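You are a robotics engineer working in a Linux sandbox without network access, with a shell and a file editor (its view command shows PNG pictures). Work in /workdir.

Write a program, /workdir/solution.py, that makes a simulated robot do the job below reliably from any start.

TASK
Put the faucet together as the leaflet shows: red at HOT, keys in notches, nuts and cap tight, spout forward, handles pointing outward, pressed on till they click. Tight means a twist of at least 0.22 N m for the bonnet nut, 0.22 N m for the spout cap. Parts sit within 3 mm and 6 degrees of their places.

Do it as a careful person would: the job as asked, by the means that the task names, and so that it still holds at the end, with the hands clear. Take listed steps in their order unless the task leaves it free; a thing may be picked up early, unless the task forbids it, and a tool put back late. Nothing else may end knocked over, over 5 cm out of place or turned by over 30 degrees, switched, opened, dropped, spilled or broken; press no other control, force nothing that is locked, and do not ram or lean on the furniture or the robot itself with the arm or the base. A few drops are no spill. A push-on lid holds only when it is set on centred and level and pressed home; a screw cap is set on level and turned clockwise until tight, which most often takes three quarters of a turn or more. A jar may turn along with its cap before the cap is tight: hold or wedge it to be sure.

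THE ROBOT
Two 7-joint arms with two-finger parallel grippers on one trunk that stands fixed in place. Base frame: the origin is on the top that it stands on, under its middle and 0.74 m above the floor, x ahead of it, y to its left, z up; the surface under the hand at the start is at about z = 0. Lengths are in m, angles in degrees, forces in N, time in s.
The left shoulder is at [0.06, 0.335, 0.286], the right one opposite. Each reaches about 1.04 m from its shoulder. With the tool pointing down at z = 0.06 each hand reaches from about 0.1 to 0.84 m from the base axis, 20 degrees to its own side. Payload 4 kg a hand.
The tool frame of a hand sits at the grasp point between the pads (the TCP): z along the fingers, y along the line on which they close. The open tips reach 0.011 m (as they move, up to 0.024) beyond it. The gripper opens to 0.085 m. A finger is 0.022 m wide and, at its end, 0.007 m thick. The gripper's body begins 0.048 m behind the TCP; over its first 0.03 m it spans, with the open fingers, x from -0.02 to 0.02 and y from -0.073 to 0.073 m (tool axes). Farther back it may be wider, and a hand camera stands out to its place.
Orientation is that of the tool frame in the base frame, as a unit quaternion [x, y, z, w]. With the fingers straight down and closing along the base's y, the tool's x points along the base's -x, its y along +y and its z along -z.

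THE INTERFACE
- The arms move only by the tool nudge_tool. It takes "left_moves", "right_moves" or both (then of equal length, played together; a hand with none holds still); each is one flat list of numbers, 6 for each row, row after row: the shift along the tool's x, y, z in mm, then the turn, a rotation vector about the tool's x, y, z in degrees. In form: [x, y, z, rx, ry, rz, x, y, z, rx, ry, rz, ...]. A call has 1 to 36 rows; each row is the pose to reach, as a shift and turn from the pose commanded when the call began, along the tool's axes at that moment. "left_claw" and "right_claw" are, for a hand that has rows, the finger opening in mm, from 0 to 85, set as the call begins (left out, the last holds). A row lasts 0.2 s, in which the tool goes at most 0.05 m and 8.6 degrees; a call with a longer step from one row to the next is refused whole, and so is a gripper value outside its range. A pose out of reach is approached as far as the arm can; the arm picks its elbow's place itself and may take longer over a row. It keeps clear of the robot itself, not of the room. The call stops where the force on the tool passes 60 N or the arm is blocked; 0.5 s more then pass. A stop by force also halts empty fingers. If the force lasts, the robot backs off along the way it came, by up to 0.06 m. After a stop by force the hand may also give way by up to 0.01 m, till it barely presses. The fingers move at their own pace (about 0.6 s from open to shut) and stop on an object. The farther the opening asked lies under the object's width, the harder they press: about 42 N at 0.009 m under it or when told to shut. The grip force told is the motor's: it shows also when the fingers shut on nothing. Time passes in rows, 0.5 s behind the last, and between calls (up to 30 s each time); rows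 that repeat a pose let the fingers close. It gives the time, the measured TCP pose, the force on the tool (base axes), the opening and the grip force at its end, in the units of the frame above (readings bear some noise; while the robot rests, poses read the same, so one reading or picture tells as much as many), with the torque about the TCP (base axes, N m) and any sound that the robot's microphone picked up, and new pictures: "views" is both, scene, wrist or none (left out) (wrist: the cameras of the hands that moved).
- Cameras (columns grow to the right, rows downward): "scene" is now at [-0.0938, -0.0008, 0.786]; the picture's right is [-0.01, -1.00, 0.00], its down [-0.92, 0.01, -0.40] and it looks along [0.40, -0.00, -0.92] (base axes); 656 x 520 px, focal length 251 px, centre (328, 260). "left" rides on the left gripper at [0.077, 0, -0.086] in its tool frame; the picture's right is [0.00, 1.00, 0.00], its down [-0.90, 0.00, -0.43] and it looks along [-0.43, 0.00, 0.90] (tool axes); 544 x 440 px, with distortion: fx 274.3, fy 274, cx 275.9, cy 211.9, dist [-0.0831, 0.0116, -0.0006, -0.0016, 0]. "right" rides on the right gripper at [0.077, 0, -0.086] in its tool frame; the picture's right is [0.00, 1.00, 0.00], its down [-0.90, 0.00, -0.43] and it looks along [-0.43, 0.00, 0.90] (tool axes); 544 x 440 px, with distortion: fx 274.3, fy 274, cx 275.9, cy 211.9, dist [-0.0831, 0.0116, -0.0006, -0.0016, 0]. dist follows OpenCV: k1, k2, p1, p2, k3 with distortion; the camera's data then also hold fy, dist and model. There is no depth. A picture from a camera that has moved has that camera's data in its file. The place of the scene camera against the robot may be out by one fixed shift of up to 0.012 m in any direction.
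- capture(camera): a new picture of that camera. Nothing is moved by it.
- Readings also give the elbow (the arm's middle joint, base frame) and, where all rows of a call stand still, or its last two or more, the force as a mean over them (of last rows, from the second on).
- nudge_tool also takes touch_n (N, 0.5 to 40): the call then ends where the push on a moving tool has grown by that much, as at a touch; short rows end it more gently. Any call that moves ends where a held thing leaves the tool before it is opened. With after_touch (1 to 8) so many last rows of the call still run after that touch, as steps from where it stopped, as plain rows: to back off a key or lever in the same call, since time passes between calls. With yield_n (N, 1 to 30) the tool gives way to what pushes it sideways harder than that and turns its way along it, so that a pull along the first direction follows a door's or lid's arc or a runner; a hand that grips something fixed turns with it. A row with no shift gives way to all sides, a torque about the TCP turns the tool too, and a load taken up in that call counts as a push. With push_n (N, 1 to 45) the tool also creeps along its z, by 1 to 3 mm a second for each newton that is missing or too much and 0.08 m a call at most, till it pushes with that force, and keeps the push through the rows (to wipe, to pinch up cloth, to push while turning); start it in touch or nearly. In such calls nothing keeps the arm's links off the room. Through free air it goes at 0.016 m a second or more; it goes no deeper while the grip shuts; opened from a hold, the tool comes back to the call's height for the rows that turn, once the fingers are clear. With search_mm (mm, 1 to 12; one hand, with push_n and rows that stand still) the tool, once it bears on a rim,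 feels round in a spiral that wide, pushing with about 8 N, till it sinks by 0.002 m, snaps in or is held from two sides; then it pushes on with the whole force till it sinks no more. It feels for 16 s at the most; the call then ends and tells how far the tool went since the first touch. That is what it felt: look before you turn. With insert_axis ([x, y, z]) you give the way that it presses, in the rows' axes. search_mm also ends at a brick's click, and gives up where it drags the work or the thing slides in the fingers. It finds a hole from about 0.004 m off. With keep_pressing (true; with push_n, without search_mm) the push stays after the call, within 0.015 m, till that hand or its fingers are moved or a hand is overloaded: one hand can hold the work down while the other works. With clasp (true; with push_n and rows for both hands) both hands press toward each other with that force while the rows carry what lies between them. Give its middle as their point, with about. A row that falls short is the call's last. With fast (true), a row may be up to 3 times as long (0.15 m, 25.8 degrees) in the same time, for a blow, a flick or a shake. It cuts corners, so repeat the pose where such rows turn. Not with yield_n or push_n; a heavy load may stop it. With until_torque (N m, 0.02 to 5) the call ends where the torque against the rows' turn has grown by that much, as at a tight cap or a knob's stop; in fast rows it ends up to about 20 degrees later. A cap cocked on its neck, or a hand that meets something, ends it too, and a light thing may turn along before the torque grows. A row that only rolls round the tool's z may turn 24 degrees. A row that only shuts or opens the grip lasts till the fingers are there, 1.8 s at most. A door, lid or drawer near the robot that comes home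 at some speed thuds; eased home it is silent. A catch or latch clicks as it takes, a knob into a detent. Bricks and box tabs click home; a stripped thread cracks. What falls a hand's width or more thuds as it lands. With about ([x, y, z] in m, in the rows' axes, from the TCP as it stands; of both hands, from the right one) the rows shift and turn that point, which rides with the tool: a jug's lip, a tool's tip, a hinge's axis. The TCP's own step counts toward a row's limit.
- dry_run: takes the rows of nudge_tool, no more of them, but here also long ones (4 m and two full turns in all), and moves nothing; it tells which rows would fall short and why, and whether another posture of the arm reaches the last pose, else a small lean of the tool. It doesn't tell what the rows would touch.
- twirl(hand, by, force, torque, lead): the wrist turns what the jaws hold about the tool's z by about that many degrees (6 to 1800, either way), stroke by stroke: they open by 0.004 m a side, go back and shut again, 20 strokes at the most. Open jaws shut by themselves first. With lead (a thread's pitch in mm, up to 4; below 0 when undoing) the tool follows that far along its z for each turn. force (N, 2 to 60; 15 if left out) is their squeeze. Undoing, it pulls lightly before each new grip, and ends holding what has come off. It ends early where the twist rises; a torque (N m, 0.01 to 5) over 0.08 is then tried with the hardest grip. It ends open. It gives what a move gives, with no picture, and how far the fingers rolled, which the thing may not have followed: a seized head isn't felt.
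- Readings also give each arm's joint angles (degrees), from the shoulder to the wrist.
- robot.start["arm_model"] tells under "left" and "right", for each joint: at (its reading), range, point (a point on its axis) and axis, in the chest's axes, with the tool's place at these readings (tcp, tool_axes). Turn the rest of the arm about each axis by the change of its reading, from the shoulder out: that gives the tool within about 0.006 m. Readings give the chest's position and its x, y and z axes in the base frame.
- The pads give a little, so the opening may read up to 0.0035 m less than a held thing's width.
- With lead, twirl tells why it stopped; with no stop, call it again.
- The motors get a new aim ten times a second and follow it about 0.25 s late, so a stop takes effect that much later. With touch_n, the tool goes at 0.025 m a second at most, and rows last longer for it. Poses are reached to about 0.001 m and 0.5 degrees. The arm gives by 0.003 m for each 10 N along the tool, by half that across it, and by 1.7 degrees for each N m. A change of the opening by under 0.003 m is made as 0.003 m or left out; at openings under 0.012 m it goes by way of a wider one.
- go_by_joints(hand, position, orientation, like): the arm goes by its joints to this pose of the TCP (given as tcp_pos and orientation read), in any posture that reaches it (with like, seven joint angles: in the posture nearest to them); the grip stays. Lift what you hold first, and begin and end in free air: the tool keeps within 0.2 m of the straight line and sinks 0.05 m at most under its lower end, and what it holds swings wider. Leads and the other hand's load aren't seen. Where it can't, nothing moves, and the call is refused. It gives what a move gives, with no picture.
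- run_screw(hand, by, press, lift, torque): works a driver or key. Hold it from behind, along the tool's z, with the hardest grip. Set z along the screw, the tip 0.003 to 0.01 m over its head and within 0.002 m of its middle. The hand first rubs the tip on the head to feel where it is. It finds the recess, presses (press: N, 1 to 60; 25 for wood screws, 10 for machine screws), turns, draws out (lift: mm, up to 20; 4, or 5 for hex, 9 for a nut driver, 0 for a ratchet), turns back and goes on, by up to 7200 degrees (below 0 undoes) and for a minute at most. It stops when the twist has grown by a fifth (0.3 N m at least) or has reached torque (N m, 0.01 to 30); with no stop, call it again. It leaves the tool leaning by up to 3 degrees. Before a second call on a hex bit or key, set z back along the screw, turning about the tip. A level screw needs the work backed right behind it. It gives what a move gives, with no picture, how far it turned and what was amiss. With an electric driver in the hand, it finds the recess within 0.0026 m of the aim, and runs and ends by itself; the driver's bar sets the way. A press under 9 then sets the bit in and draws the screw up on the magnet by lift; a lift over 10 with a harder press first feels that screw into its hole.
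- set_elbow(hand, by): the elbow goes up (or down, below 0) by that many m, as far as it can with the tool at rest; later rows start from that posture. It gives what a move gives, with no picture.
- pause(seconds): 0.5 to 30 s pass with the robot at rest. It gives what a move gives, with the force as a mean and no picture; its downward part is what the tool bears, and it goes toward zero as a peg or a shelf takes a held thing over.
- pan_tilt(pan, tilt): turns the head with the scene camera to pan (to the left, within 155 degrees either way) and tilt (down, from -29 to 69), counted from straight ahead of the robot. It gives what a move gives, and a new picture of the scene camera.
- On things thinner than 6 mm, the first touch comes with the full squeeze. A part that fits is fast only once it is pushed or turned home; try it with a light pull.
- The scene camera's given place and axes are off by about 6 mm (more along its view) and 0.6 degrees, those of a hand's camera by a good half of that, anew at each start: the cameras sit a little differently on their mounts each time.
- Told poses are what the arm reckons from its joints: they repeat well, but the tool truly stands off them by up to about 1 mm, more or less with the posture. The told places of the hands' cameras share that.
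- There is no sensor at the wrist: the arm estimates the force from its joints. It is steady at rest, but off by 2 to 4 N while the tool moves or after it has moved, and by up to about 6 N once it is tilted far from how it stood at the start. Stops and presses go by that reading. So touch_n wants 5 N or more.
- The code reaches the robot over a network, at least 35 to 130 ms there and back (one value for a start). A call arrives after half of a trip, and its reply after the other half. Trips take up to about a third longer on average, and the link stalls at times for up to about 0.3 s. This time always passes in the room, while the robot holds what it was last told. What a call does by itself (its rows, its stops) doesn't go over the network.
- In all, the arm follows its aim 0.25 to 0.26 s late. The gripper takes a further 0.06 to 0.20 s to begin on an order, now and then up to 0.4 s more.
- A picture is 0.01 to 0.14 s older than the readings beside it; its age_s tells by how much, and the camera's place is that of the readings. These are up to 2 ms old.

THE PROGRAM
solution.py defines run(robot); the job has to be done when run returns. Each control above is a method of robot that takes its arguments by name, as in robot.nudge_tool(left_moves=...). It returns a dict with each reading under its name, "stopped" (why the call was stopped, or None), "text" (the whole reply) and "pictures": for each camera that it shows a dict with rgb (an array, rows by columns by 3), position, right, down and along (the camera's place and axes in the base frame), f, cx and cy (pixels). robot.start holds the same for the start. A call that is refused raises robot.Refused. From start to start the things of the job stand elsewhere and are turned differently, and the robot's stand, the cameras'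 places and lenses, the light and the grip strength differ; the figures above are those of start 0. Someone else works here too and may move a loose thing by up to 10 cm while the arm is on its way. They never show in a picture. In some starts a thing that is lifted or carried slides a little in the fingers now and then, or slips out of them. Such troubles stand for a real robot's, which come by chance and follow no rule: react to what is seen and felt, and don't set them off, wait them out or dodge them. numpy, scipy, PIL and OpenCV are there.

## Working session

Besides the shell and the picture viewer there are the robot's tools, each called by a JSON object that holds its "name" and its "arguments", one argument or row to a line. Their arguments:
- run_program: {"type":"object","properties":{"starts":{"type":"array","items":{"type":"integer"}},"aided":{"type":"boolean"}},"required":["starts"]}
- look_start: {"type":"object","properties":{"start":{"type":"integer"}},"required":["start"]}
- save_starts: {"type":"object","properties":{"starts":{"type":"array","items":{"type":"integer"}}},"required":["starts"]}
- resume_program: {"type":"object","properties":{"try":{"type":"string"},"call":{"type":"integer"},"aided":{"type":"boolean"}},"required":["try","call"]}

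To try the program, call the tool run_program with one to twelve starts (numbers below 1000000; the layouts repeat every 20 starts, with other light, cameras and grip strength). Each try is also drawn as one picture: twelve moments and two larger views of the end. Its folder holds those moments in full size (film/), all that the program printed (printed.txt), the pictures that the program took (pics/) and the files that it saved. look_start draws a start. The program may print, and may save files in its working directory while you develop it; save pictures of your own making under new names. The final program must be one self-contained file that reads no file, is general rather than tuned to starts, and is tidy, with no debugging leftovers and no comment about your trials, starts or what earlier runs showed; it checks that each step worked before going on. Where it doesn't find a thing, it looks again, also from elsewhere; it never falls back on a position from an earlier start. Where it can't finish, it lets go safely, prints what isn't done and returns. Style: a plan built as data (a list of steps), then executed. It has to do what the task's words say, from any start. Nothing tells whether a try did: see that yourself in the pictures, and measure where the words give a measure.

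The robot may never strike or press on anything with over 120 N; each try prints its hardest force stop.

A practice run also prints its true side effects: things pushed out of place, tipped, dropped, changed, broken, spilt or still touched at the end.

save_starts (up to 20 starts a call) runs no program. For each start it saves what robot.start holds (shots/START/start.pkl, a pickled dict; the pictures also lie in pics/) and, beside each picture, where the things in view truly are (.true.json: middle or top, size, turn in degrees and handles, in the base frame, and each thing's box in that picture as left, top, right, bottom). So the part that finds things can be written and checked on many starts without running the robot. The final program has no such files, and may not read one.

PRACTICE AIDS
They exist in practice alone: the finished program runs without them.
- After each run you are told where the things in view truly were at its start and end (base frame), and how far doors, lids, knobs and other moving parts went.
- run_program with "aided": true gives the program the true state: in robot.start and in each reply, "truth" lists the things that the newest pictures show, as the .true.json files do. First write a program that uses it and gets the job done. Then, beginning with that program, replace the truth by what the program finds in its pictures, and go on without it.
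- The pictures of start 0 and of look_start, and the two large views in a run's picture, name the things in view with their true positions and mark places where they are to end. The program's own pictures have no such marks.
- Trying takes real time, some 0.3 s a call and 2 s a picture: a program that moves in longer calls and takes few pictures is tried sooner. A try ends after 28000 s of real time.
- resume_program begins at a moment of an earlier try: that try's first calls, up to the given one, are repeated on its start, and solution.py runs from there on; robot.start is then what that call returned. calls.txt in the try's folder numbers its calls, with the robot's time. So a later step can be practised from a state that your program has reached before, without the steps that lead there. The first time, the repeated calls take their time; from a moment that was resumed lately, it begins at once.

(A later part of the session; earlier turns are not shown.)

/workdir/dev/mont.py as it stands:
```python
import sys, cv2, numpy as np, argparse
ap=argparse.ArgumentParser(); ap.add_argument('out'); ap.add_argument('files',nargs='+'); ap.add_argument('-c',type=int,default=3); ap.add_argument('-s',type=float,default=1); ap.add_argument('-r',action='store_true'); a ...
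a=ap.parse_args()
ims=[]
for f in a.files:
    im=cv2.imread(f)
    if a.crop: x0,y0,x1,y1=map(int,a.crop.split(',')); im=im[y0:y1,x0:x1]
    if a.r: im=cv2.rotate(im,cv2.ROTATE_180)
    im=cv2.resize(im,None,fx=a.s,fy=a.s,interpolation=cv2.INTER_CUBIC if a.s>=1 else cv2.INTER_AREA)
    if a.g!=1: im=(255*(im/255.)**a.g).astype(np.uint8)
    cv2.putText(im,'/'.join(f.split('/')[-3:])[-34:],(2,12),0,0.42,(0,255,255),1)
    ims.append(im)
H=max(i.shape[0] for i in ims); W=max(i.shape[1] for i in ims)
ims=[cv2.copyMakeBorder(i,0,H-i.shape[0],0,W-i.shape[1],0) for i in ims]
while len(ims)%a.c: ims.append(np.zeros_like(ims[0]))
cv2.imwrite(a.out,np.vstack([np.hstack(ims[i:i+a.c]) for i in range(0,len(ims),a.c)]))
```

```bash
cd /workdir; cat runs/004_start5/printed.txt | cut -c1-1500; ls runs/004_start5/pics/*.png; python3 dev/mont.py /tmp/a.png runs/004_start5/pics/0[1-9]*.png runs/004_start5/pics/00[1-9]*.png -c 5 -s 0.7 -r --crop 0,0,544,300
```

```text
move left [0.35 0.25 0.3 ] err mm [-1.   0.4 -0.7] deg 0.26 None [-18.8, 1.1, -34.3, 107.2, 0.7, 71.7, 164.4] t 1.0
move right [ 0.4  -0.21  0.28] err mm [0.6 1.1 0.8] deg 0.0 None [10.0, 9.7, -11.0, 101.1, 2.0, 69.4, 158.5] t 3.1
[0.4004, -0.209, 0.2806] [0.0, 1.0, 0.0, 0.0] [-0.1, 0.8, -0.8]
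[0.4004, -0.209, 0.2806] [0.0, 1.0, 0.0, 0.0] [-0.2, 0.7, -0.8]
[0.4004, -0.209, 0.2806] [0.0, 1.0, 0.0, 0.0] [-0.1, 0.8, -0.8]
time_s: 6.4
left_tcp_pos: [0.3495, 0.25, 0.2996]
left_orientation: [0.002, 1.0, 0.0, 0.001]
left_force: [-0.1, -1.8, -0.7]
left_mean force: [-0.04, -1.79, -0.72]
left_moment: [0.37, 0.3, 0.09]
left_width: 0.0851
left_gripper_force: 0.1
left_joint angles: [-18.7, 1.3, -34.3, 107.0, 0.8, 71.9, 164.3]
left_elbow: [0.064, 0.3381, 0.7068]
right_tcp_pos: [0.4004, -0.209, 0.2806]
right_orientation: [0.0, 1.0, 0.0, 0.0]
right_force: [-0.1, 0.8, -0.8]
right_mean force: [-0.15, 0.75, -0.82]
right_moment: [-0.25, 0.23, -0.08]
right_width: 0.0851
right_gripper_force: 0.1
right_joint angles: [10.0, 9.7, -11.0, 101.2, 2.0, 69.4, 158.5]
right_elbow: [0.129, -0.3229, 0.701]
chest position: [0.0001, -0.0001, 0.2858]
chest axes: [[1.0, 0.0, 0.0], [0.0, 1.0, 0.0], [0.0, 0.0, 1.0]]
head pan, tilt: [-1.1, 60.9]
move right [ 0.4784 -0.21    0.2416] err mm [-0.4  0.  -0.8] deg 0.23 None [7.4, 35.2, -9.7, 73.6, 0.0, 90.8, 164.0] t 7.5
move right [ 0.3985 -0.21    0.2568] err mm [0.3 0.3 0.4] deg 0.36 None [11.0, 4.4, -12.3, 112.9, 5.7, 53.5, 153.8] t 9.2
move right [ 0.3333 -0.21    0.2372] err mm [-1.   0.1  0.2] deg 0.62 None [3.3, -13.8, -37.4, 141.3, 33.7, 27.2, 110.7] t 10.7
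move right [ 0.4018 -0.2018  0.2568] err mm [ 0.8 -0.2 -0.5] deg 0.27 None [-0.1, 11.5, -33.6, 106.7, 18.1, 62.7, 94.3] t 12.9
move right [ 0.41   -0.2784  0.2416] err mm [0.1 0.  0.7] deg 0.26 None [-27.9, 13.4, -22.7, 109.1, -17.0, 61.7, 104.0] t 15.0
move right [ 0.41   -0.1985  0.2568] err mm [ 0.4  0.8 -0.8] deg 0.37 None [17.2, 16.0, -13.7, 99.0, 13.3, 71.1, 54.6] t 16.6
move right [ 0.3797 -0.2403  0.2513] err mm [-0.5 -0.1  0.3] deg 0.41 None [4.7, 1.5, -5.3, 117.0, -7.2, 53.6, 38.6] t 18.7
move right [ 0.3416 -0.21    0.2416] err mm [ 0.2 -0.2 -0.4] deg 0.41 None [-11.7, -8.3, -39.3, 129.3, 6.7, 39.2, -32.6] t 20.8
move right [ 0.3941 -0.21    0.2564] err mm [-1.1 -1.  -0.5] deg 0.4 None [-11.0, 12.9, -37.0, 104.8, 8.7, 65.4, -29.2] t 22.8
move right [ 0.3616 -0.1616  0.2416] err mm [0.6 0.5 0.2] deg 0.44 None [31.3, 10.0, -18.1, 113.0, 26.6, 61.5, -107.9] t 24.9
move right [ 0.41   -0.1416  0.2416] err mm [-0.7 -0.6 -0.9] deg 0.48 None [33.9, 25.0, -8.6, 91.0, 18.5, 79.0, -137.8] t 26.8
move right [ 0.3416 -0.21    0.2416] err mm [0.8 0.7 0.1] deg 0.19 None [28.5, -6.8, -5.0, 129.8, 15.9, 41.1, -43.9] t 29.9
move right [ 0.41   -0.2784  0.2416] err mm [-0.3 -0.9 -0.1] deg 0.18 None [22.0, 13.2, 38.0, 110.7, -29.6, 67.7, 119.2] t 33.7
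move right [ 0.4784 -0.21    0.2416] err mm [0.5 0.  0. ] deg 0.04 None [19.3, 34.8, 11.7, 73.9, -9.5, 91.8, 172.9] t 36.8
move right [ 0.3  -0.21  0.28] err mm [-1.1  0.4 -0.4] deg 0.16 None [27.5, -3.4, 0.9, 115.2, 0.1, 68.1, 153.2] t 38.6
move right [ 0.3345 -0.11    0.1558] err mm [ -7.5 -19.   24.9] deg 10.95 None [40.0, 18.1, -42.8, 144.8, 82.6, 56.2, 28.3] t 41.8
move right [ 0.3345 -0.21    0.1758] err mm [-6.5 79.6  4.9] deg 10.95 None [33.0, 20.8, -52.0, 144.8, 82.9, 60.5, 27.6] t 43.0
move right [ 0.3345 -0.31    0.1558] err mm [ -7.  178.6  24.4] deg 10.84 None [24.0, 28.7, -67.8, 144.9, 82.7, 71.9, 25.2] t 44.4
move right [ 0.3  -0.31  0.28] err mm [-0.3 -0.2  0.4] deg 0.73 None [-58.1, 51.6, -124.6, 117.4, 40.8, 95.7, 105.4] t 47.2
move left [0.35 0.25 0.3 ] err mm [ 0.5  0.4 -0.1] deg 0.55 None [-17.1, 1.4, -32.4, 106.8, 0.7, 72.0, 118.9] t 49.0
move left [0.4044 0.3134 0.2016] err mm [ 0.2 -0.8 -0.6] deg 0.47 None [-26.8, 26.0, -26.2, 101.0, -3.0, 70.3, 138.0] t 50.4
move left [0.356  0.3334 0.2016] err mm [-0.7 -0.3  1.2] deg 0.34 None [-36.3, 11.4, -18.6, 120.0, -18.3, 56.6, 118.9] t 52.2
move left [0.356  0.2264 0.2124] err mm [ 0.4  0.3 -0.7] deg 0.2 None [24.6, 16.2, -13.2, 111.1, 21.2, 67.4, 41.6] t 54.3
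move left [0.2876 0.265  0.2016] err mm [-0.8  0.7  0.1] deg 0.17 None [11.4, -14.6, -11.7, 143.8, 8.9, 32.3, -29.9] t 57.6
move left [0.356  0.2491 0.2164] err mm [ 1.1 -0.9 -0.3] deg 0.3 None [-0.1, 7.6, -16.7, 117.2, 2.4, 55.7, -107.7] t 60.6
move left [0.356  0.3295 0.2034] err mm [ -1.4 -24.5   6.6] deg 5.56 stopped in row 4 (left hand): the arm was blocked (forearm on something outside); the commanded pose is now the measured one [-39.9, 12.6, -23.1, 120.1, -22.9, 58.5, -55.9] t 62.5
{'stopped': None, 'text': 'left hand would fall short: row 3 (row 3: joint 4 at its end (1 is at the shoulder); short by 0.293 m and 73.0 degrees; no clear posture reaches the last pose from here)', 'left hand would fall short': 'row 3 (row 3: joint 4 at its end (1 is at the shoulder); short by 0.293 m and 73.0 degrees; no clear posture reaches the last pose from here)', 'truth': [{'name': 'red cartridge', 'centre': [0.058, -0.113, 0.031], 'size': [0.023, 0.02, 0.062], 'yaw': 139.0, 'tilt': 0, 'foot_top_z': [0.0, 0.062]}, {'name': 'blue cartridge', 'centre': [0.25, 0.07, 0.04], 'size': [0.023, 0.02, 0.062], 'yaw': 101.0, 'tilt': 0, 'foot_top_z': [0.009, 0.071]}, {'name': 'diverter valve', 'centre': [0.438, 0.013, 0.029], 'size': [0.015, 0.015, 0.04], 'yaw': -44.0, 'tilt': 0, 'foot_top_z': [0.009, 0.05]}, {'name': 'bearing ring', 'centre': [0.198, -0.13, 0.004], 'size': [0.042, 0.042, 0.008], 'yaw': -132.0, 'tilt': 0, 'foot_top_z': [0.0, 0.008]}, {'name': 'spout', 'centre': [0.356, 0.265, 0.059], 'size': [0.041, 0.218, 0.101], 'yaw': -90.0, 'tilt': 0, 'foot_top_z': [0.009, 0.11]}, {'name': 'bonnet nut', 'centre': [0.443, 0.083, 0.021], 'size': [0.038, 0.038, 0.024], 'yaw': -178.0, 'tilt': 0, 'foot_top_z': [0.009, 0.033]}, {'name': 'hot handle', 'centre': [0.416, 0.19, 0.026], 'size': [0.09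, 0.036, 0.034], 'yaw': 0.0, 'tilt': 0, 'foot_top_z': [0.009, 0.043]}, {'name': 'bonnet nut', 'centre': [0.384, 0.05, 0.021], 'size': [0.038, 0.038, 0.024], 'yaw': 172.0, 'tilt': 0, 'foot_top
runs/004_start5/pics/000_left.png
runs/004_start5/pics/000_right.png
runs/004_start5/pics/000_scene.png
runs/004_start5/pics/008_right.png
runs/004_start5/pics/010_right.png
runs/004_start5/pics/013_right.png
runs/004_start5/pics/015_right.png
runs/004_start5/pics/017_right.png
runs/004_start5/pics/020_right.png
runs/004_start5/pics/022_right.png
runs/004_start5/pics/024_right.png
runs/004_start5/pics/027_right.png
runs/004_start5/pics/029_right.png
runs/004_start5/pics/031_right.png
runs/004_start5/pics/034_right.png
runs/004_start5/pics/036_right.png
runs/004_start5/pics/039_right.png
runs/004_start5/pics/042_right.png
runs/004_start5/pics/045_right.png
runs/004_start5/pics/047_right.png
runs/004_start5/pics/052_left.png
runs/004_start5/pics/055_left.png
runs/004_start5/pics/057_left.png
runs/004_start5/pics/060_left.png
runs/004_start5/pics/062_left.png
runs/004_start5/pics/064_left.png
```

View /tmp/a.png

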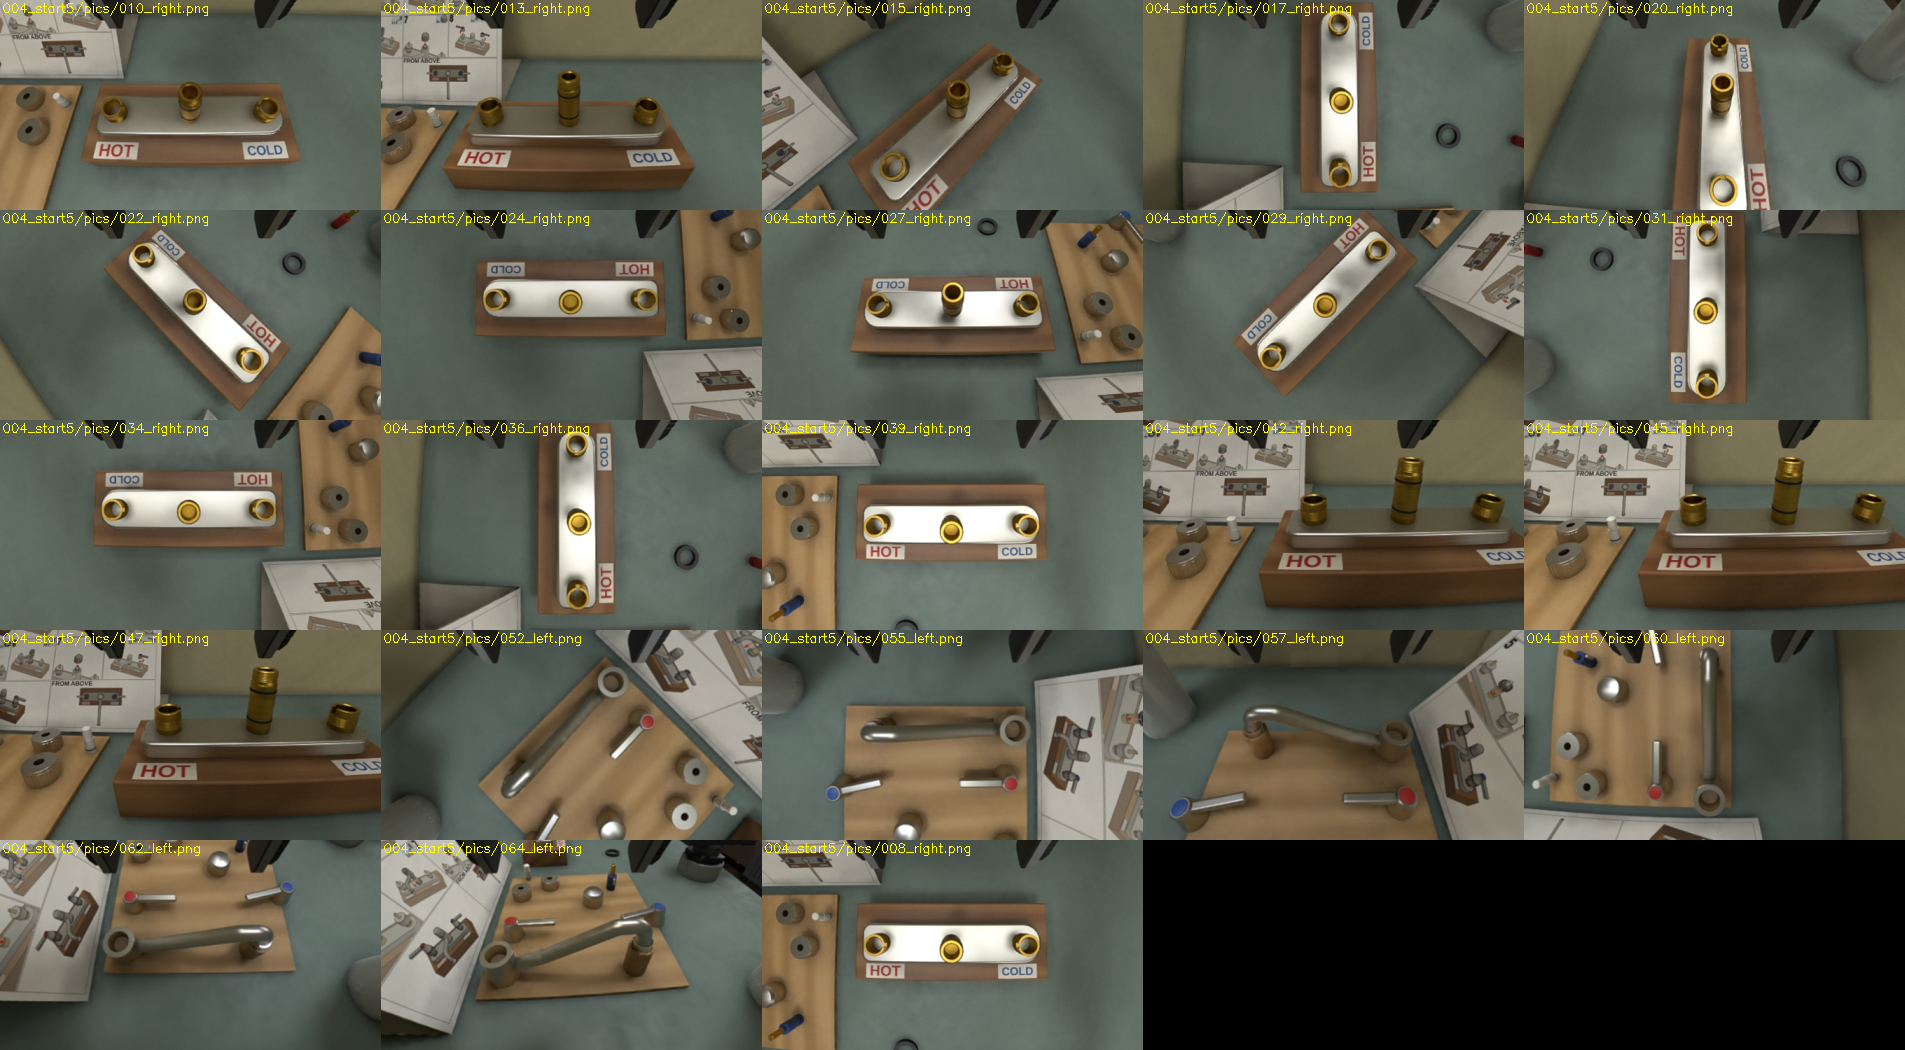

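```bash
cd /workdir; python3 - <<'EOF'
import cv2, numpy as np
def crop(f,x0,y0,x1,y1,s):
    im=cv2.imread(f)[y0:y1,x0:x1]; return cv2.rotate(cv2.resize(im,None,fx=s,fy=s,interpolation=cv2.INTER_CUBIC),cv2.ROTATE_180)
a=crop('runs/004_start5/pics/047_right.png',20,60,380,260,4)
b=np.hstack([crop('runs/002_start5/body_0.png',230,80,320,170,5),crop('runs/002_start5/body_1.png',225,95,325,185,5),crop('runs/002_start5/body_1.png',440,80,538,170,5)])
cv2.imwrite('/tmp/a.png',np.vstack([a,b]))
EOF
```

```text
(no output)
```

View /tmp/a.png

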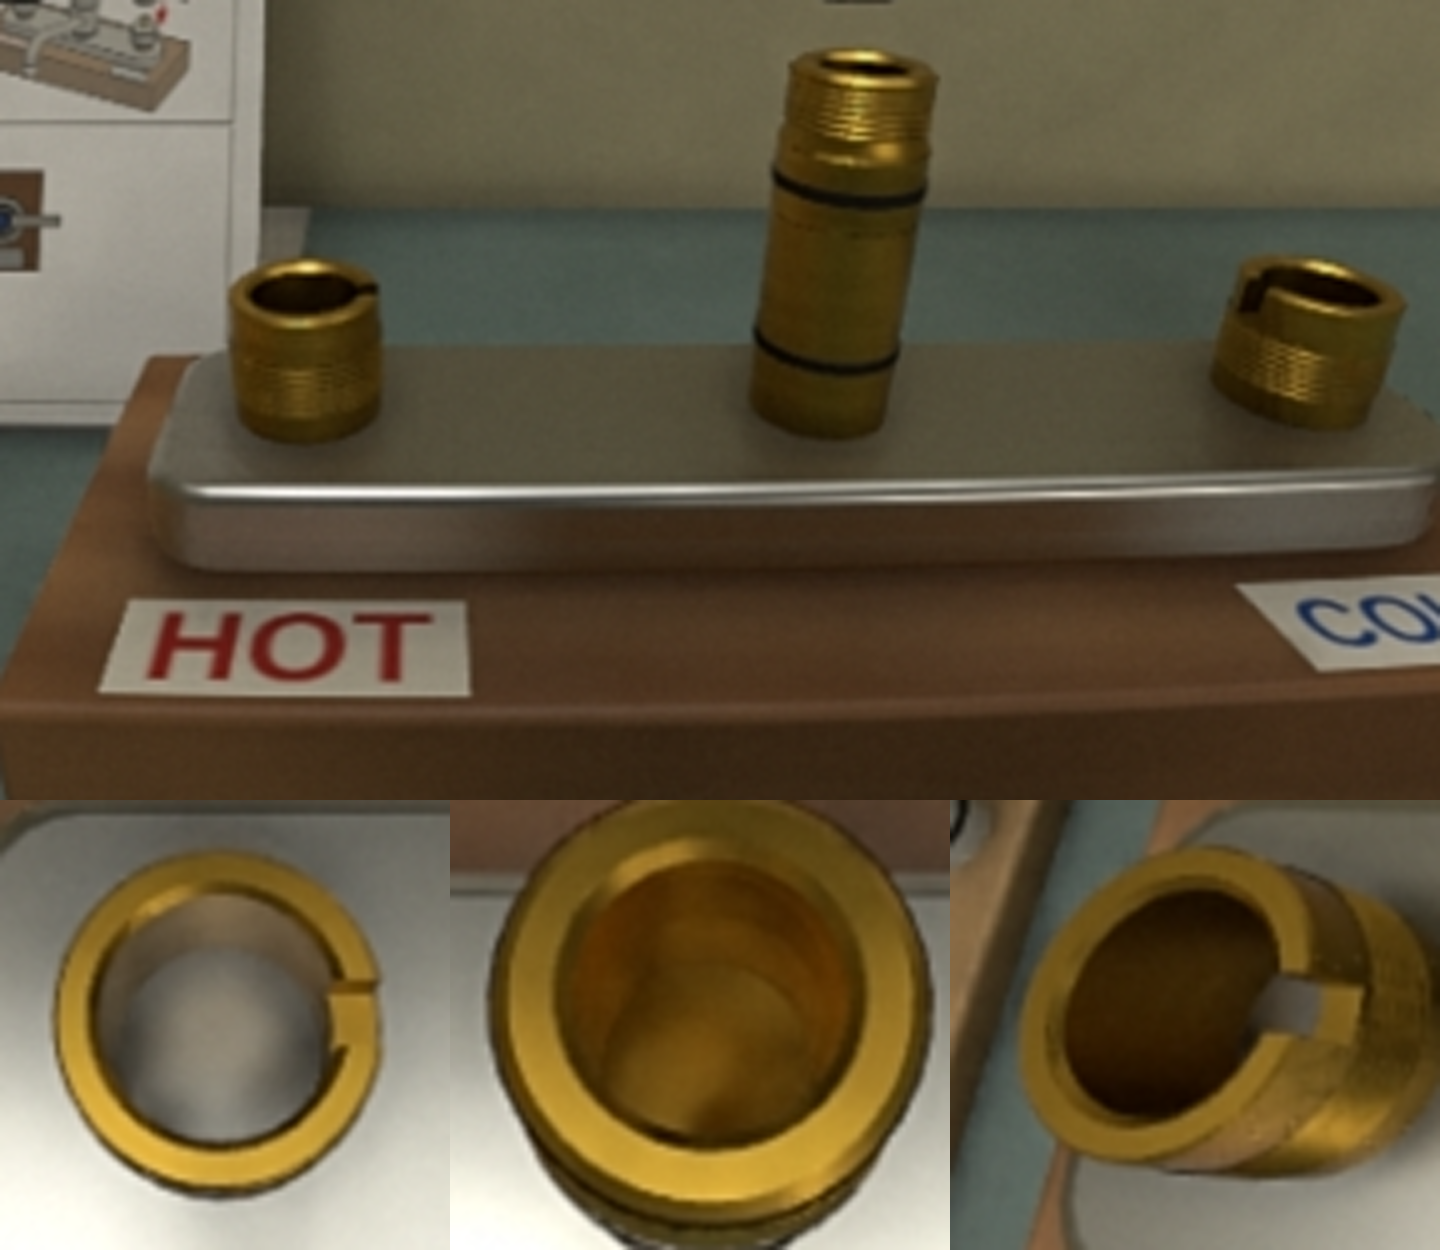

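```bash
cd /workdir; cat > dev/geo.py <<'EOF'
import numpy as np, cv2, json, glob, pickle
from scipy.spatial.transform import Rotation as Rot
from scipy.optimize import least_squares
def load(png):
    d=json.load(open(png[:-4]+'.json')); d['rgb']=cv2.imread(png)[:,:,::-1].copy(); d['file']=png; return d
class Cam:
    def __init__(s,d,delta=np.zeros(6)):
        s.d=d; s.rgb=d['rgb']
        R=np.array([d['right'],d['down'],d['along']]).T; u,_,vt=np.linalg.svd(R); s.R0=u@vt; s.p0=np.array(d['position'],float)
        s.f=np.array([d['f'],d.get('fy',d['f'])]); s.c=np.array([d['cx'],d['cy']]); s.k=np.array(d.get('dist',np.zeros(5)),float)
        s.set(delta)
    def set(s,delta):
        s.p=s.p0+s.R0@delta[:3]; s.R=s.R0@Rot.from_rotvec(delta[3:6]).as_matrix()
        s.fs=1+(delta[6] if len(delta)>6 else 0)
    def proj(s,P):
        q=(np.asarray(P)-s.p)@s.R; z=np.maximum(q[...,2],1e-3); x=q[...,0]/z; y=q[...,1]/z; r=np.minimum(x*x+y*y,2.5); k=s.k
        g=1+r*(k[0]+r*(k[1]+r*k[4]))
        return np.stack([x*g+2*k[2]*x*y+k[3]*(r+2*x*x),y*g+k[2]*(r+2*y*y)+2*k[3]*x*y],-1)*s.f*s.fs+s.c
    def ray(s,uv):
        K=np.array([[s.f[0]*s.fs,0,s.c[0]],[0,s.f[1]*s.fs,s.c[1]],[0,0,1]])
        n=cv2.undistortPointsIter(np.array(uv,float).reshape(-1,1,2),K,s.k,None,None,(3,30,1e-9)).reshape(-1,2)
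        d=np.c_[n,np.ones(len(n))]@s.R.T; return d/np.linalg.norm(d,axis=1)[:,None]
    def onz(s,uv,z):
        d=s.ray(uv); return s.p+d*((z-s.p[2])/d[:,2])[:,None]
def tri(obs):
    A=np.zeros((3,3)); b=np.zeros(3)
    for c,uv in obs:
        d=c.ray(uv)[0]; M=np.eye(3)-np.outer(d,d); A+=M; b+=M@c.p
    return np.linalg.solve(A,b)
def ortho(c,x0,x1,y0,y1,z,res):
    X,Y=np.meshgrid(np.arange(x1,x0,-res),np.arange(y1,y0,-res),indexing='ij')
    uv=c.proj(np.stack([X,Y,0*X+z],-1)).astype(np.float32)
    return cv2.remap(c.rgb,uv[...,0],uv[...,1],cv2.INTER_CUBIC)
def plane(c,o,u,v,nu,nv,res):
    U,V=np.meshgrid(np.arange(*nu,res),np.arange(*nv,res)[::-1])
    uv=c.proj(np.array(o)+U[...,None]*np.array(u)+V[...,None]*np.array(v)).astype(np.float32)
    im=cv2.remap(c.rgb,uv[...,0],uv[...,1],cv2.INTER_CUBIC).copy()
    for a in np.arange(np.ceil(nu[0]*100),nu[1]*100):
        x=int((a/100-nu[0])/res); cv2.line(im,(x,0),(x,12),(255,255,0)); cv2.putText(im,str(int(a*10)),(x+2,22),0,.35,(255,255,0))
        for b in np.arange(np.ceil(nv[0]*100),nv[1]*100):
            y=im.shape[0]-1-int((b/100-nv[0])/res); cv2.circle(im,(x,y),1,(0,255,255),-1)
    for b in np.arange(np.ceil(nv[0]*100),nv[1]*100):
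        y=im.shape[0]-1-int((b/100-nv[0])/res); cv2.putText(im,str(int(b*10)),(2,y+4),0,.35,(255,255,0))
    return im
def save(f,im): cv2.imwrite(f,im[:,:,::-1])
def edges(c,P,T,reach):
    uv=c.proj(P); t=c.proj(P+T*1e-4)-uv; t/=np.linalg.norm(t,axis=1)[:,None]+1e-12; n=np.c_[t[:,1],-t[:,0]]
    s=np.arange(-reach-1,reach+1.01,.5); g=(uv[:,None]+n[:,None]*s[None,:,None]).astype(np.float32)
    v=cv2.remap(np.sqrt(c.rgb.astype(np.float32)),g[...,0],g[...,1],cv2.INTER_CUBIC)
    d=np.linalg.norm(v[:,2:]-v[:,:-2],axis=2); s=s[1:-1]
    pk=(d[:,1:-1]>=d[:,:-2])&(d[:,1:-1]>d[:,2:])
    w=d[:,1:-1]*pk*np.exp(-.5*(s[1:-1]/reach)**2); i=w.argmax(1)+1; a=np.arange(len(P))
    l,m,r=d[a,i-1],d[a,i],d[a,i+1]; off=s[i]+.25*(l-r)/np.minimum(l-2*m+r,-1e-6)
    ok=(w.max(1)>.5)&(uv[:,0]>5)&(uv[:,0]<539)&(uv[:,1]>5)&(uv[:,1]<250)
    return uv+n*off[:,None],n,ok
EOF
python3 - <<'EOF'
import sys; sys.path.insert(0,'dev')
from geo import *
fs=sorted(glob.glob('runs/004_start5/pics/0*_right.png'))[1:]
C=[Cam(load(f)) for f in fs]
c=C[-1]
a=plane(c,[0.412,-0.21,0],[0,-1,0],[0,0,1],(-.13,.03),(0.04,.16),.00015)
b=np.vstack([ortho(C[i],.33,.47,-.37,-.05,.05,.0004) for i in [0,7]])
save('/tmp/a.png',a); save('/tmp/b.png',b)
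EOF
```

```text
(no output)
```

View /tmp/a.png

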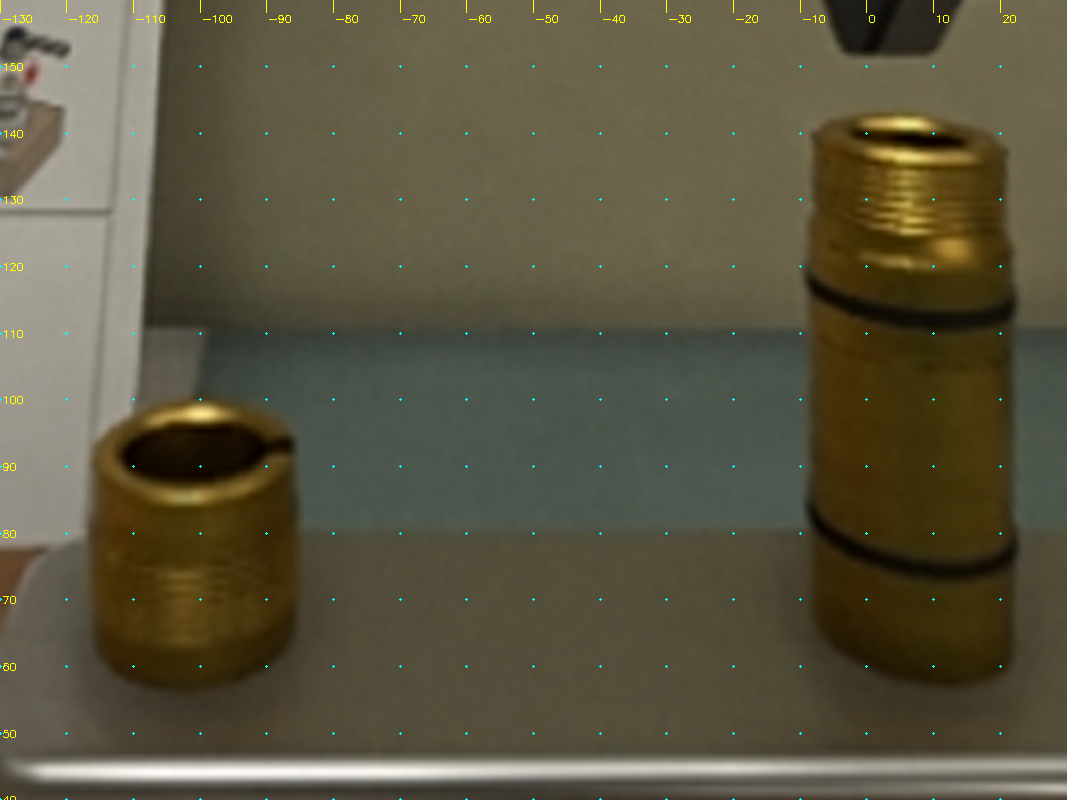

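View /tmp/b.png

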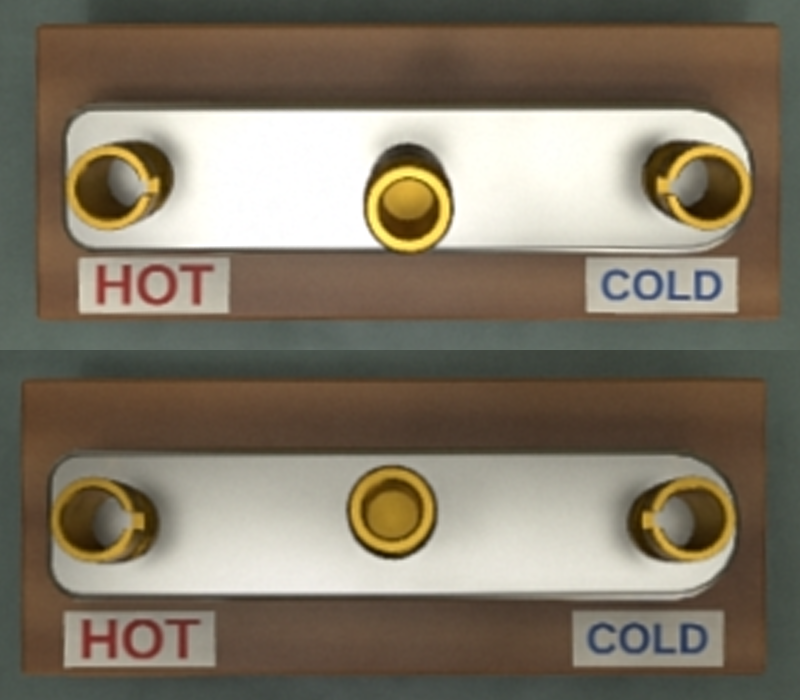

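```bash
cd /workdir; cat > dev/ba1.py <<'EOF'
import sys; sys.path.insert(0,'dev')
from geo import *
fs=sorted(glob.glob('runs/004_start5/pics/0*_right.png'))[1:15]+sorted(glob.glob('runs/002_start5/pics/0*_right.png'))[1:]
C=[Cam(load(f)) for f in fs]
names='x y yaw S zs ro ri zp pro pri lx lw lh zw ly'.split()
g0=np.array([.4,-.21,0,.1016,.096,.015,.0115,.142,.014,.009,-.046,.03,.011,.05,.1016])
def model(g):
    x,y,yaw,S,zs,ro,ri,zp,pro,pri,lx,lw,lh,zw,ly=g
    P=[];T=[];K=[]
    a=np.linspace(0,2*np.pi,32,endpoint=False); e=np.c_[np.cos(a),np.sin(a),0*a]; t=np.c_[-np.sin(a),np.cos(a),0*a]
    for i,(cy,z,r) in enumerate([(S,zs,ro),(S,zs,ri),(-S,zs,ro),(-S,zs,ri),(0,zp,pro),(0,zp,pri)]):
        P.append([0,cy,z]+r*e); T.append(t); K+=[i]*32
    s=np.linspace(-.85,.85,10)
    for sy in (ly,-ly):
        for sg in (1,-1):
            P.append(np.c_[lx+sg*lh+0*s,sy+lw*s,zw+0*s]); T.append(np.tile([0,1,0],(10,1))); K+=[6]*10
            P.append(np.c_[lx+lh*s,sy+lw*sg+0*s,zw+0*s]); T.append(np.tile([1,0,0],(10,1))); K+=[7]*10
    R=Rot.from_euler('z',yaw).as_matrix()
    return np.vstack(P)@R.T+[x,y,0],np.vstack(T)@R.T,np.array(K)
g=g0.copy(); d=np.zeros(7)
for reach in [7,5,3,2,1.5,1.5]:
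    P,T,K=model(g); obs=[]
    for c in C:
        c.set(d); obs.append(edges(c,P,T,reach))
    def res(v,split=False):
        gg=v[:len(g)] if reach<4 else np.r_[v[:3],g0[3:]]
        P,T,K=model(gg); out=[]
        for c,(uv,n,ok) in zip(C,obs):
            c.set(v[len(g):]); out.append((((c.proj(P)-uv)*n).sum(1))[ok])
        if split: return out
        return np.r_[np.concatenate(out),v[len(g):]/[.003,.003,.003,.006,.006,.006,.01]*.3,(v[:len(g)]-g0)*10]
    r=least_squares(res,np.r_[g,d],loss='cauchy',f_scale=.5,x_scale=.001); g=r.x[:len(g)]; d=r.x[len(g):]
    print(reach,np.median(np.abs(r.fun)),np.round(d*1000,2))
print(dict(zip(names,np.round(g*1000,2).tolist())))
print([round(float(np.median(np.abs(o))),2) for o in res(r.x,True)])
pickle.dump(d,open('/tmp/cal_right5.pkl','wb'))
P,T,K=model(g)
ims=[]
for c,(uv,n,ok) in list(zip(C,obs))[::4]:
    im=cv2.resize(c.rgb[30:250,100:460],None,fx=2.5,fy=2.5,interpolation=cv2.INTER_CUBIC)
    for p in c.proj(P): cv2.circle(im,tuple(np.round((p-[100,30]+.5)*2.5-.5).astype(int)),1,(0,255,255),-1)
    ims.append(im)
save('/tmp/a.png',np.vstack([np.hstack(ims[:2]),np.hstack(ims[2:4])]))
EOF
python3 dev/ba1.py
```

```text
7 1.467023432569552 [ 1.05  0.15 -3.21  3.57  4.23  2.98  9.5 ]
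5 0.9411777306866287 [ 1.07  0.1  -3.22  3.69  4.56  2.88  9.46]
3 0.2881626282190756 [ 1.3  -0.66 -1.35  0.29  3.95  2.53 -1.79]
2 0.2663208126657863 [ 1.24 -0.63 -1.25  0.32  4.08  2.86 -2.37]
1.5 0.2552078177929037 [ 1.24 -0.66 -1.22  0.2   4.08  2.77 -2.66]
1.5 0.25517093630309484 [ 1.23 -0.66 -1.19  0.18  4.1   2.76 -2.82]
{'x': 400.35, 'y': -210.07, 'yaw': -0.84, 'S': 101.65, 'zs': 97.35, 'ro': 14.45, 'ri': 11.21, 'zp': 141.31, 'pro': 12.63, 'pri': 8.73, 'lx': -44.93, 'lw': 30.17, 'lh': 11.14, 'zw': 52.08, 'ly': 101.56}
[0.19, 0.3, 0.4, 0.28, 0.32, 0.25, 0.21, 0.25, 0.38, 0.22, 0.24, 0.26, 0.17, 0.2, 0.33, 0.27, 0.37, 0.16, 0.23, 0.27]
```

```bash
cd /workdir
python3 - <<'EOF'
import sys; sys.path.insert(0,'dev')
from geo import *
ims=[]
for i in range(20):
    c=Cam(load(f'shots/{i}/pics/000_scene.png'))
    b=[t for t in json.load(open(f'shots/{i}/pics/000_scene.true.json'))['things'] if t['name']=='faucet body'][0]
    a=np.radians(b['yaw']+90); ex=np.array([np.cos(a),np.sin(a),0]); ey=np.array([-np.sin(a),np.cos(a),0]); o=np.array(b['centre'])*[1,1,0]
    res=.0035
    X,Y=np.meshgrid(np.arange(.45,-.65,-res),np.arange(.9,-.45,-res),indexing='ij')
    uv=c.proj(o+X[...,None]*ex+Y[...,None]*ey).astype(np.float32)
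    im=cv2.remap(c.rgb,uv[...,0],uv[...,1],cv2.INTER_LINEAR)
    cv2.line(im,(int((.9-.72)/res),0),(int((.9-.72)/res),400),(255,0,0)); cv2.line(im,(0,int((.45-.3)/res)),(400,int((.45-.3)/res)),(255,0,0))
    cv2.putText(im,str(i),(3,15),0,.6,(255,255,0)); ims.append(im)
save('/tmp/a.png',np.vstack([np.hstack(ims[i:i+5]) for i in range(0,20,5)]))
EOF
```

```text
(no output)
```

View /tmp/a.png

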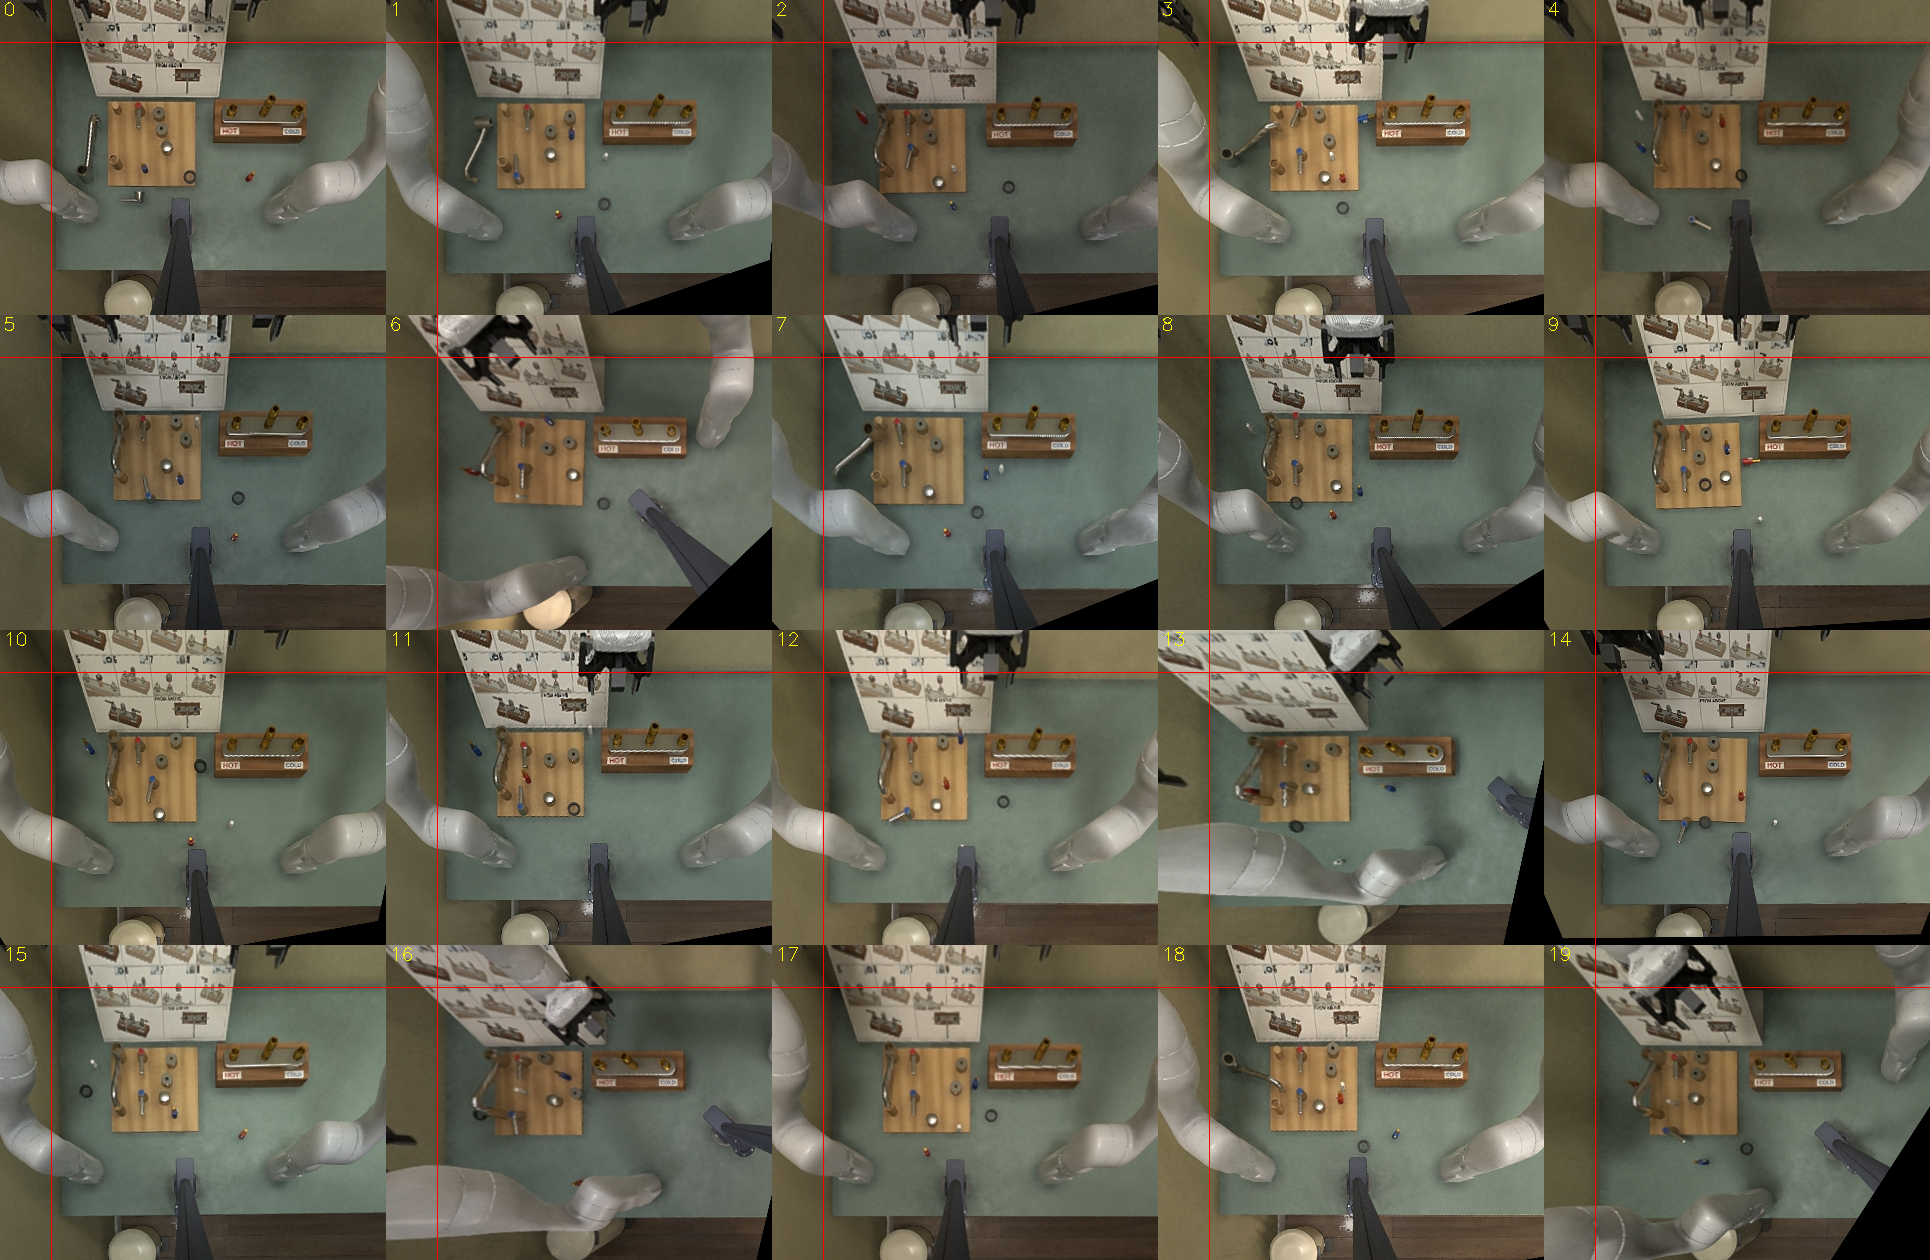

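```bash
cd /workdir
cat > dev/proto.py <<'EOF'
import numpy as np, cv2, pickle, json
from scipy.spatial.transform import Rotation as Rot
CAM_P=np.array([0.077,0,-0.086])
a=np.radians(25.4)
CAM_R=np.array([[0,1,0],[-np.cos(a),0,-np.sin(a)],[-np.sin(a),0,np.cos(a)]]).T
def down(yaw=0.,pitch=0.):
    return Rot.from_euler('z',yaw,degrees=True).as_matrix()@Rot.from_euler('y',-pitch,degrees=True).as_matrix()@np.diag([-1.,1,-1])
def tip(w): return 0.0105+np.sqrt(0.05715**2-(w/2-0.0049)**2)-0.043
MODEL=pickle.load(open('/workdir/shots/0/start.pkl','rb'))['arm_model']
CH=np.array([0,0,0.2857])
def fk(h,q):
    m=MODEL[h]; R=np.eye(3); t=CH.copy(); ax=[]; pt=[]
    for i in range(7):
        a=np.array(m['axis'][i]); a/=np.linalg.norm(a); p=np.array(m['point'][i])
        ax.append(R@a); pt.append(R@p+t)
        Ri=Rot.from_rotvec(a*np.radians(q[i]-m['at'][i])).as_matrix()
        t=t+R@(p-Ri@p); R=R@Ri
    return R@m['tcp']+t,R@np.array(m['tool_axes']).T,np.array(ax),np.array(pt)
def ik(h,p,R):
    best=None
    W=p-R[:,2]*0.3095; S=np.array([.06,.335 if h=='left' else -.335,.286]); az=np.degrees(np.arctan2(W[1]-S[1],W[0]-S[0]))
    for j7 in (-120,0,120):
        q=np.array([-az if h=='left' else az,20,0,100,0,60,j7],float); fr=[0,1,3,4,5,6]
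        for it in range(40):
            pp,RR,ax,pt=fk(h,q); e=np.r_[p-pp,.3*Rot.from_matrix(R@RR.T).as_rotvec()]
            J=np.c_[np.cross(ax,pp-pt),.3*ax].T[:,fr]
            d=J.T@np.linalg.solve(J@J.T+1e-4*np.eye(6),e); q[fr]+=np.degrees(np.clip(d,-.4,.4))
            if np.linalg.norm(e)<1e-5: break
        q=(q+180)%360-180; r=np.array(MODEL[h]['range'])
        m=min((q-r[:,0]).min(),(r[:,1]-q).min())
        if np.linalg.norm(e)<1e-3 and (best is None or m>best[0]): best=(m,q)
    return best[1] if best and best[0]>0 else None
class Bot:
    def __init__(s,robot):
        s.r=robot; s.last=robot.start; s.truth={}; s.note()
    def note(s):
        seen={}
        for t in s.last.get('truth',[]): seen.setdefault(t['name'],[]).append(t)
        s.truth.update(seen)
    def pose(s,h):
        return np.array(s.last[h+'_tcp_pos']),Rot.from_quat(s.last[h+'_orientation']).as_matrix()
    def say(s,h,tag,p=None):
        L=s.last; extra=[l for l in L['text'].split('\n') if not l.startswith(('time_s','left_','right_','chest','head'))]
        print(tag,h[0],'t',L['time_s'],'p',L[h+'_tcp_pos'],'' if p is None else 'err %s'%np.round((np.array(L[h+'_tcp_pos'])-p)*1000,1),'F',L[h+'_force'],'w',L[h+'_width'],'g',L[h+'_gripper_force'],extra or '',[f'{k}={v}' for k,v in L.items() if not k.startswith(('time_s','left_','right_','chest','head','text','truth','pictures','stopped'))] or '')
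    def move(s,h,p,R=None,claw=None,step=0.04,astep=8,hold=0,**kw):
        p0,R0=s.pose(h); R=R0 if R is None else R; p=np.array(p)
        d=R0.T@(p-p0); w=Rot.from_matrix(R0.T@R).as_rotvec(degrees=True)
        n=int(max(1,np.ceil(np.linalg.norm(d)/step),np.ceil(np.linalg.norm(w)/astep)))
        rows=[list(d*1000*k/n)+list(w*k/n) for k in range(1,n+1)]; rows+=[rows[-1]]*hold
        if claw is not None: kw[h+'_claw']=claw
        kw[h+'_moves']=[float(v) for r in rows[:36] for v in r]
        s.last=s.r.nudge_tool(**kw); s.say(h,'move',p); return s.last
    def still(s,h,n=1,claw=None,**kw):
        if claw is not None: kw[h+'_claw']=claw
        s.last=s.r.nudge_tool(**{h+'_moves':[0.]*6*n},**kw); s.say(h,'still'); return s.last
    def jump(s,h,p,R):
        q=ik(h,np.array(p),R); assert q is not None
        s.last=s.r.go_by_joints(hand=h,position=[float(v) for v in p],orientation=Rot.from_matrix(R).as_quat().tolist(),like=q.tolist())
        s.say(h,'jump',np.array(p)); print('   want',np.round(q),'got',s.last[h+'_joint angles'],'elbow',s.last[h+'_elbow'])
    def snap(s,h,name=None):
        r=s.r.capture(camera=h); p=r['pictures'][h]; s.last=r; s.note()
        if name: cv2.imwrite(name+'.png',p['rgb'][:,:,::-1])
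        return p
    def tell(s,*names):
        for n in names: print('   TRUE',n,[(t['centre'],t['yaw'],t['tilt']) for t in s.truth[n]])
    def twirl(s,h,**kw):
        s.last=s.r.twirl(hand=h,**kw); s.say(h,'twirl')
EOF
cat dev/proto.py > solution.py; cat >> solution.py <<'EOF'
def run(robot):
    b=Bot(robot)
    b.jump('left',[0.33,0.33,0.3],down(90))
    h='right'
    for name,seat,notch,yaw in [('blue cartridge',[.4,-.3116],90,-60),('red cartridge',[.4,-.1084],-90,-150)]:
        t=b.truth[name][0]; k=np.radians(t['yaw']); c=np.array(t['centre'])-0.0017*np.array([np.cos(k),np.sin(k),0]); foot=t['foot_top_z'][0]
        gz=0.041+tip(.01)
        b.jump(h,[c[0],c[1],0.22],down(yaw))
        b.move(h,[c[0],c[1],foot+gz+.03],down(yaw),claw=35)
        b.move(h,[c[0],c[1],foot+gz],down(yaw),step=.015)
        b.snap(h)
        b.still(h,1,claw=0)
        b.snap(h)
        b.move(h,[c[0],c[1],0.22],down(yaw))
        R=down(yaw+notch-t['yaw'])
        b.jump(h,[*seat,0.22],R)
        b.move(h,[*seat,0.097+gz+.01],R)
        b.move(h,[*seat,0.097+gz+.004],R)
        b.snap(h); b.tell(name)
        b.move(h,[*seat,0.06+gz],R,step=.004,touch_n=6)
        b.snap(h); b.tell(name)
        b.still(h,10,push_n=15)
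        b.snap(h); b.tell(name)
        b.still(h,1,claw=35)
        b.move(h,[*seat,0.22],R)
        b.snap(h); b.tell(name)
EOF
```

```text
(no output)
```

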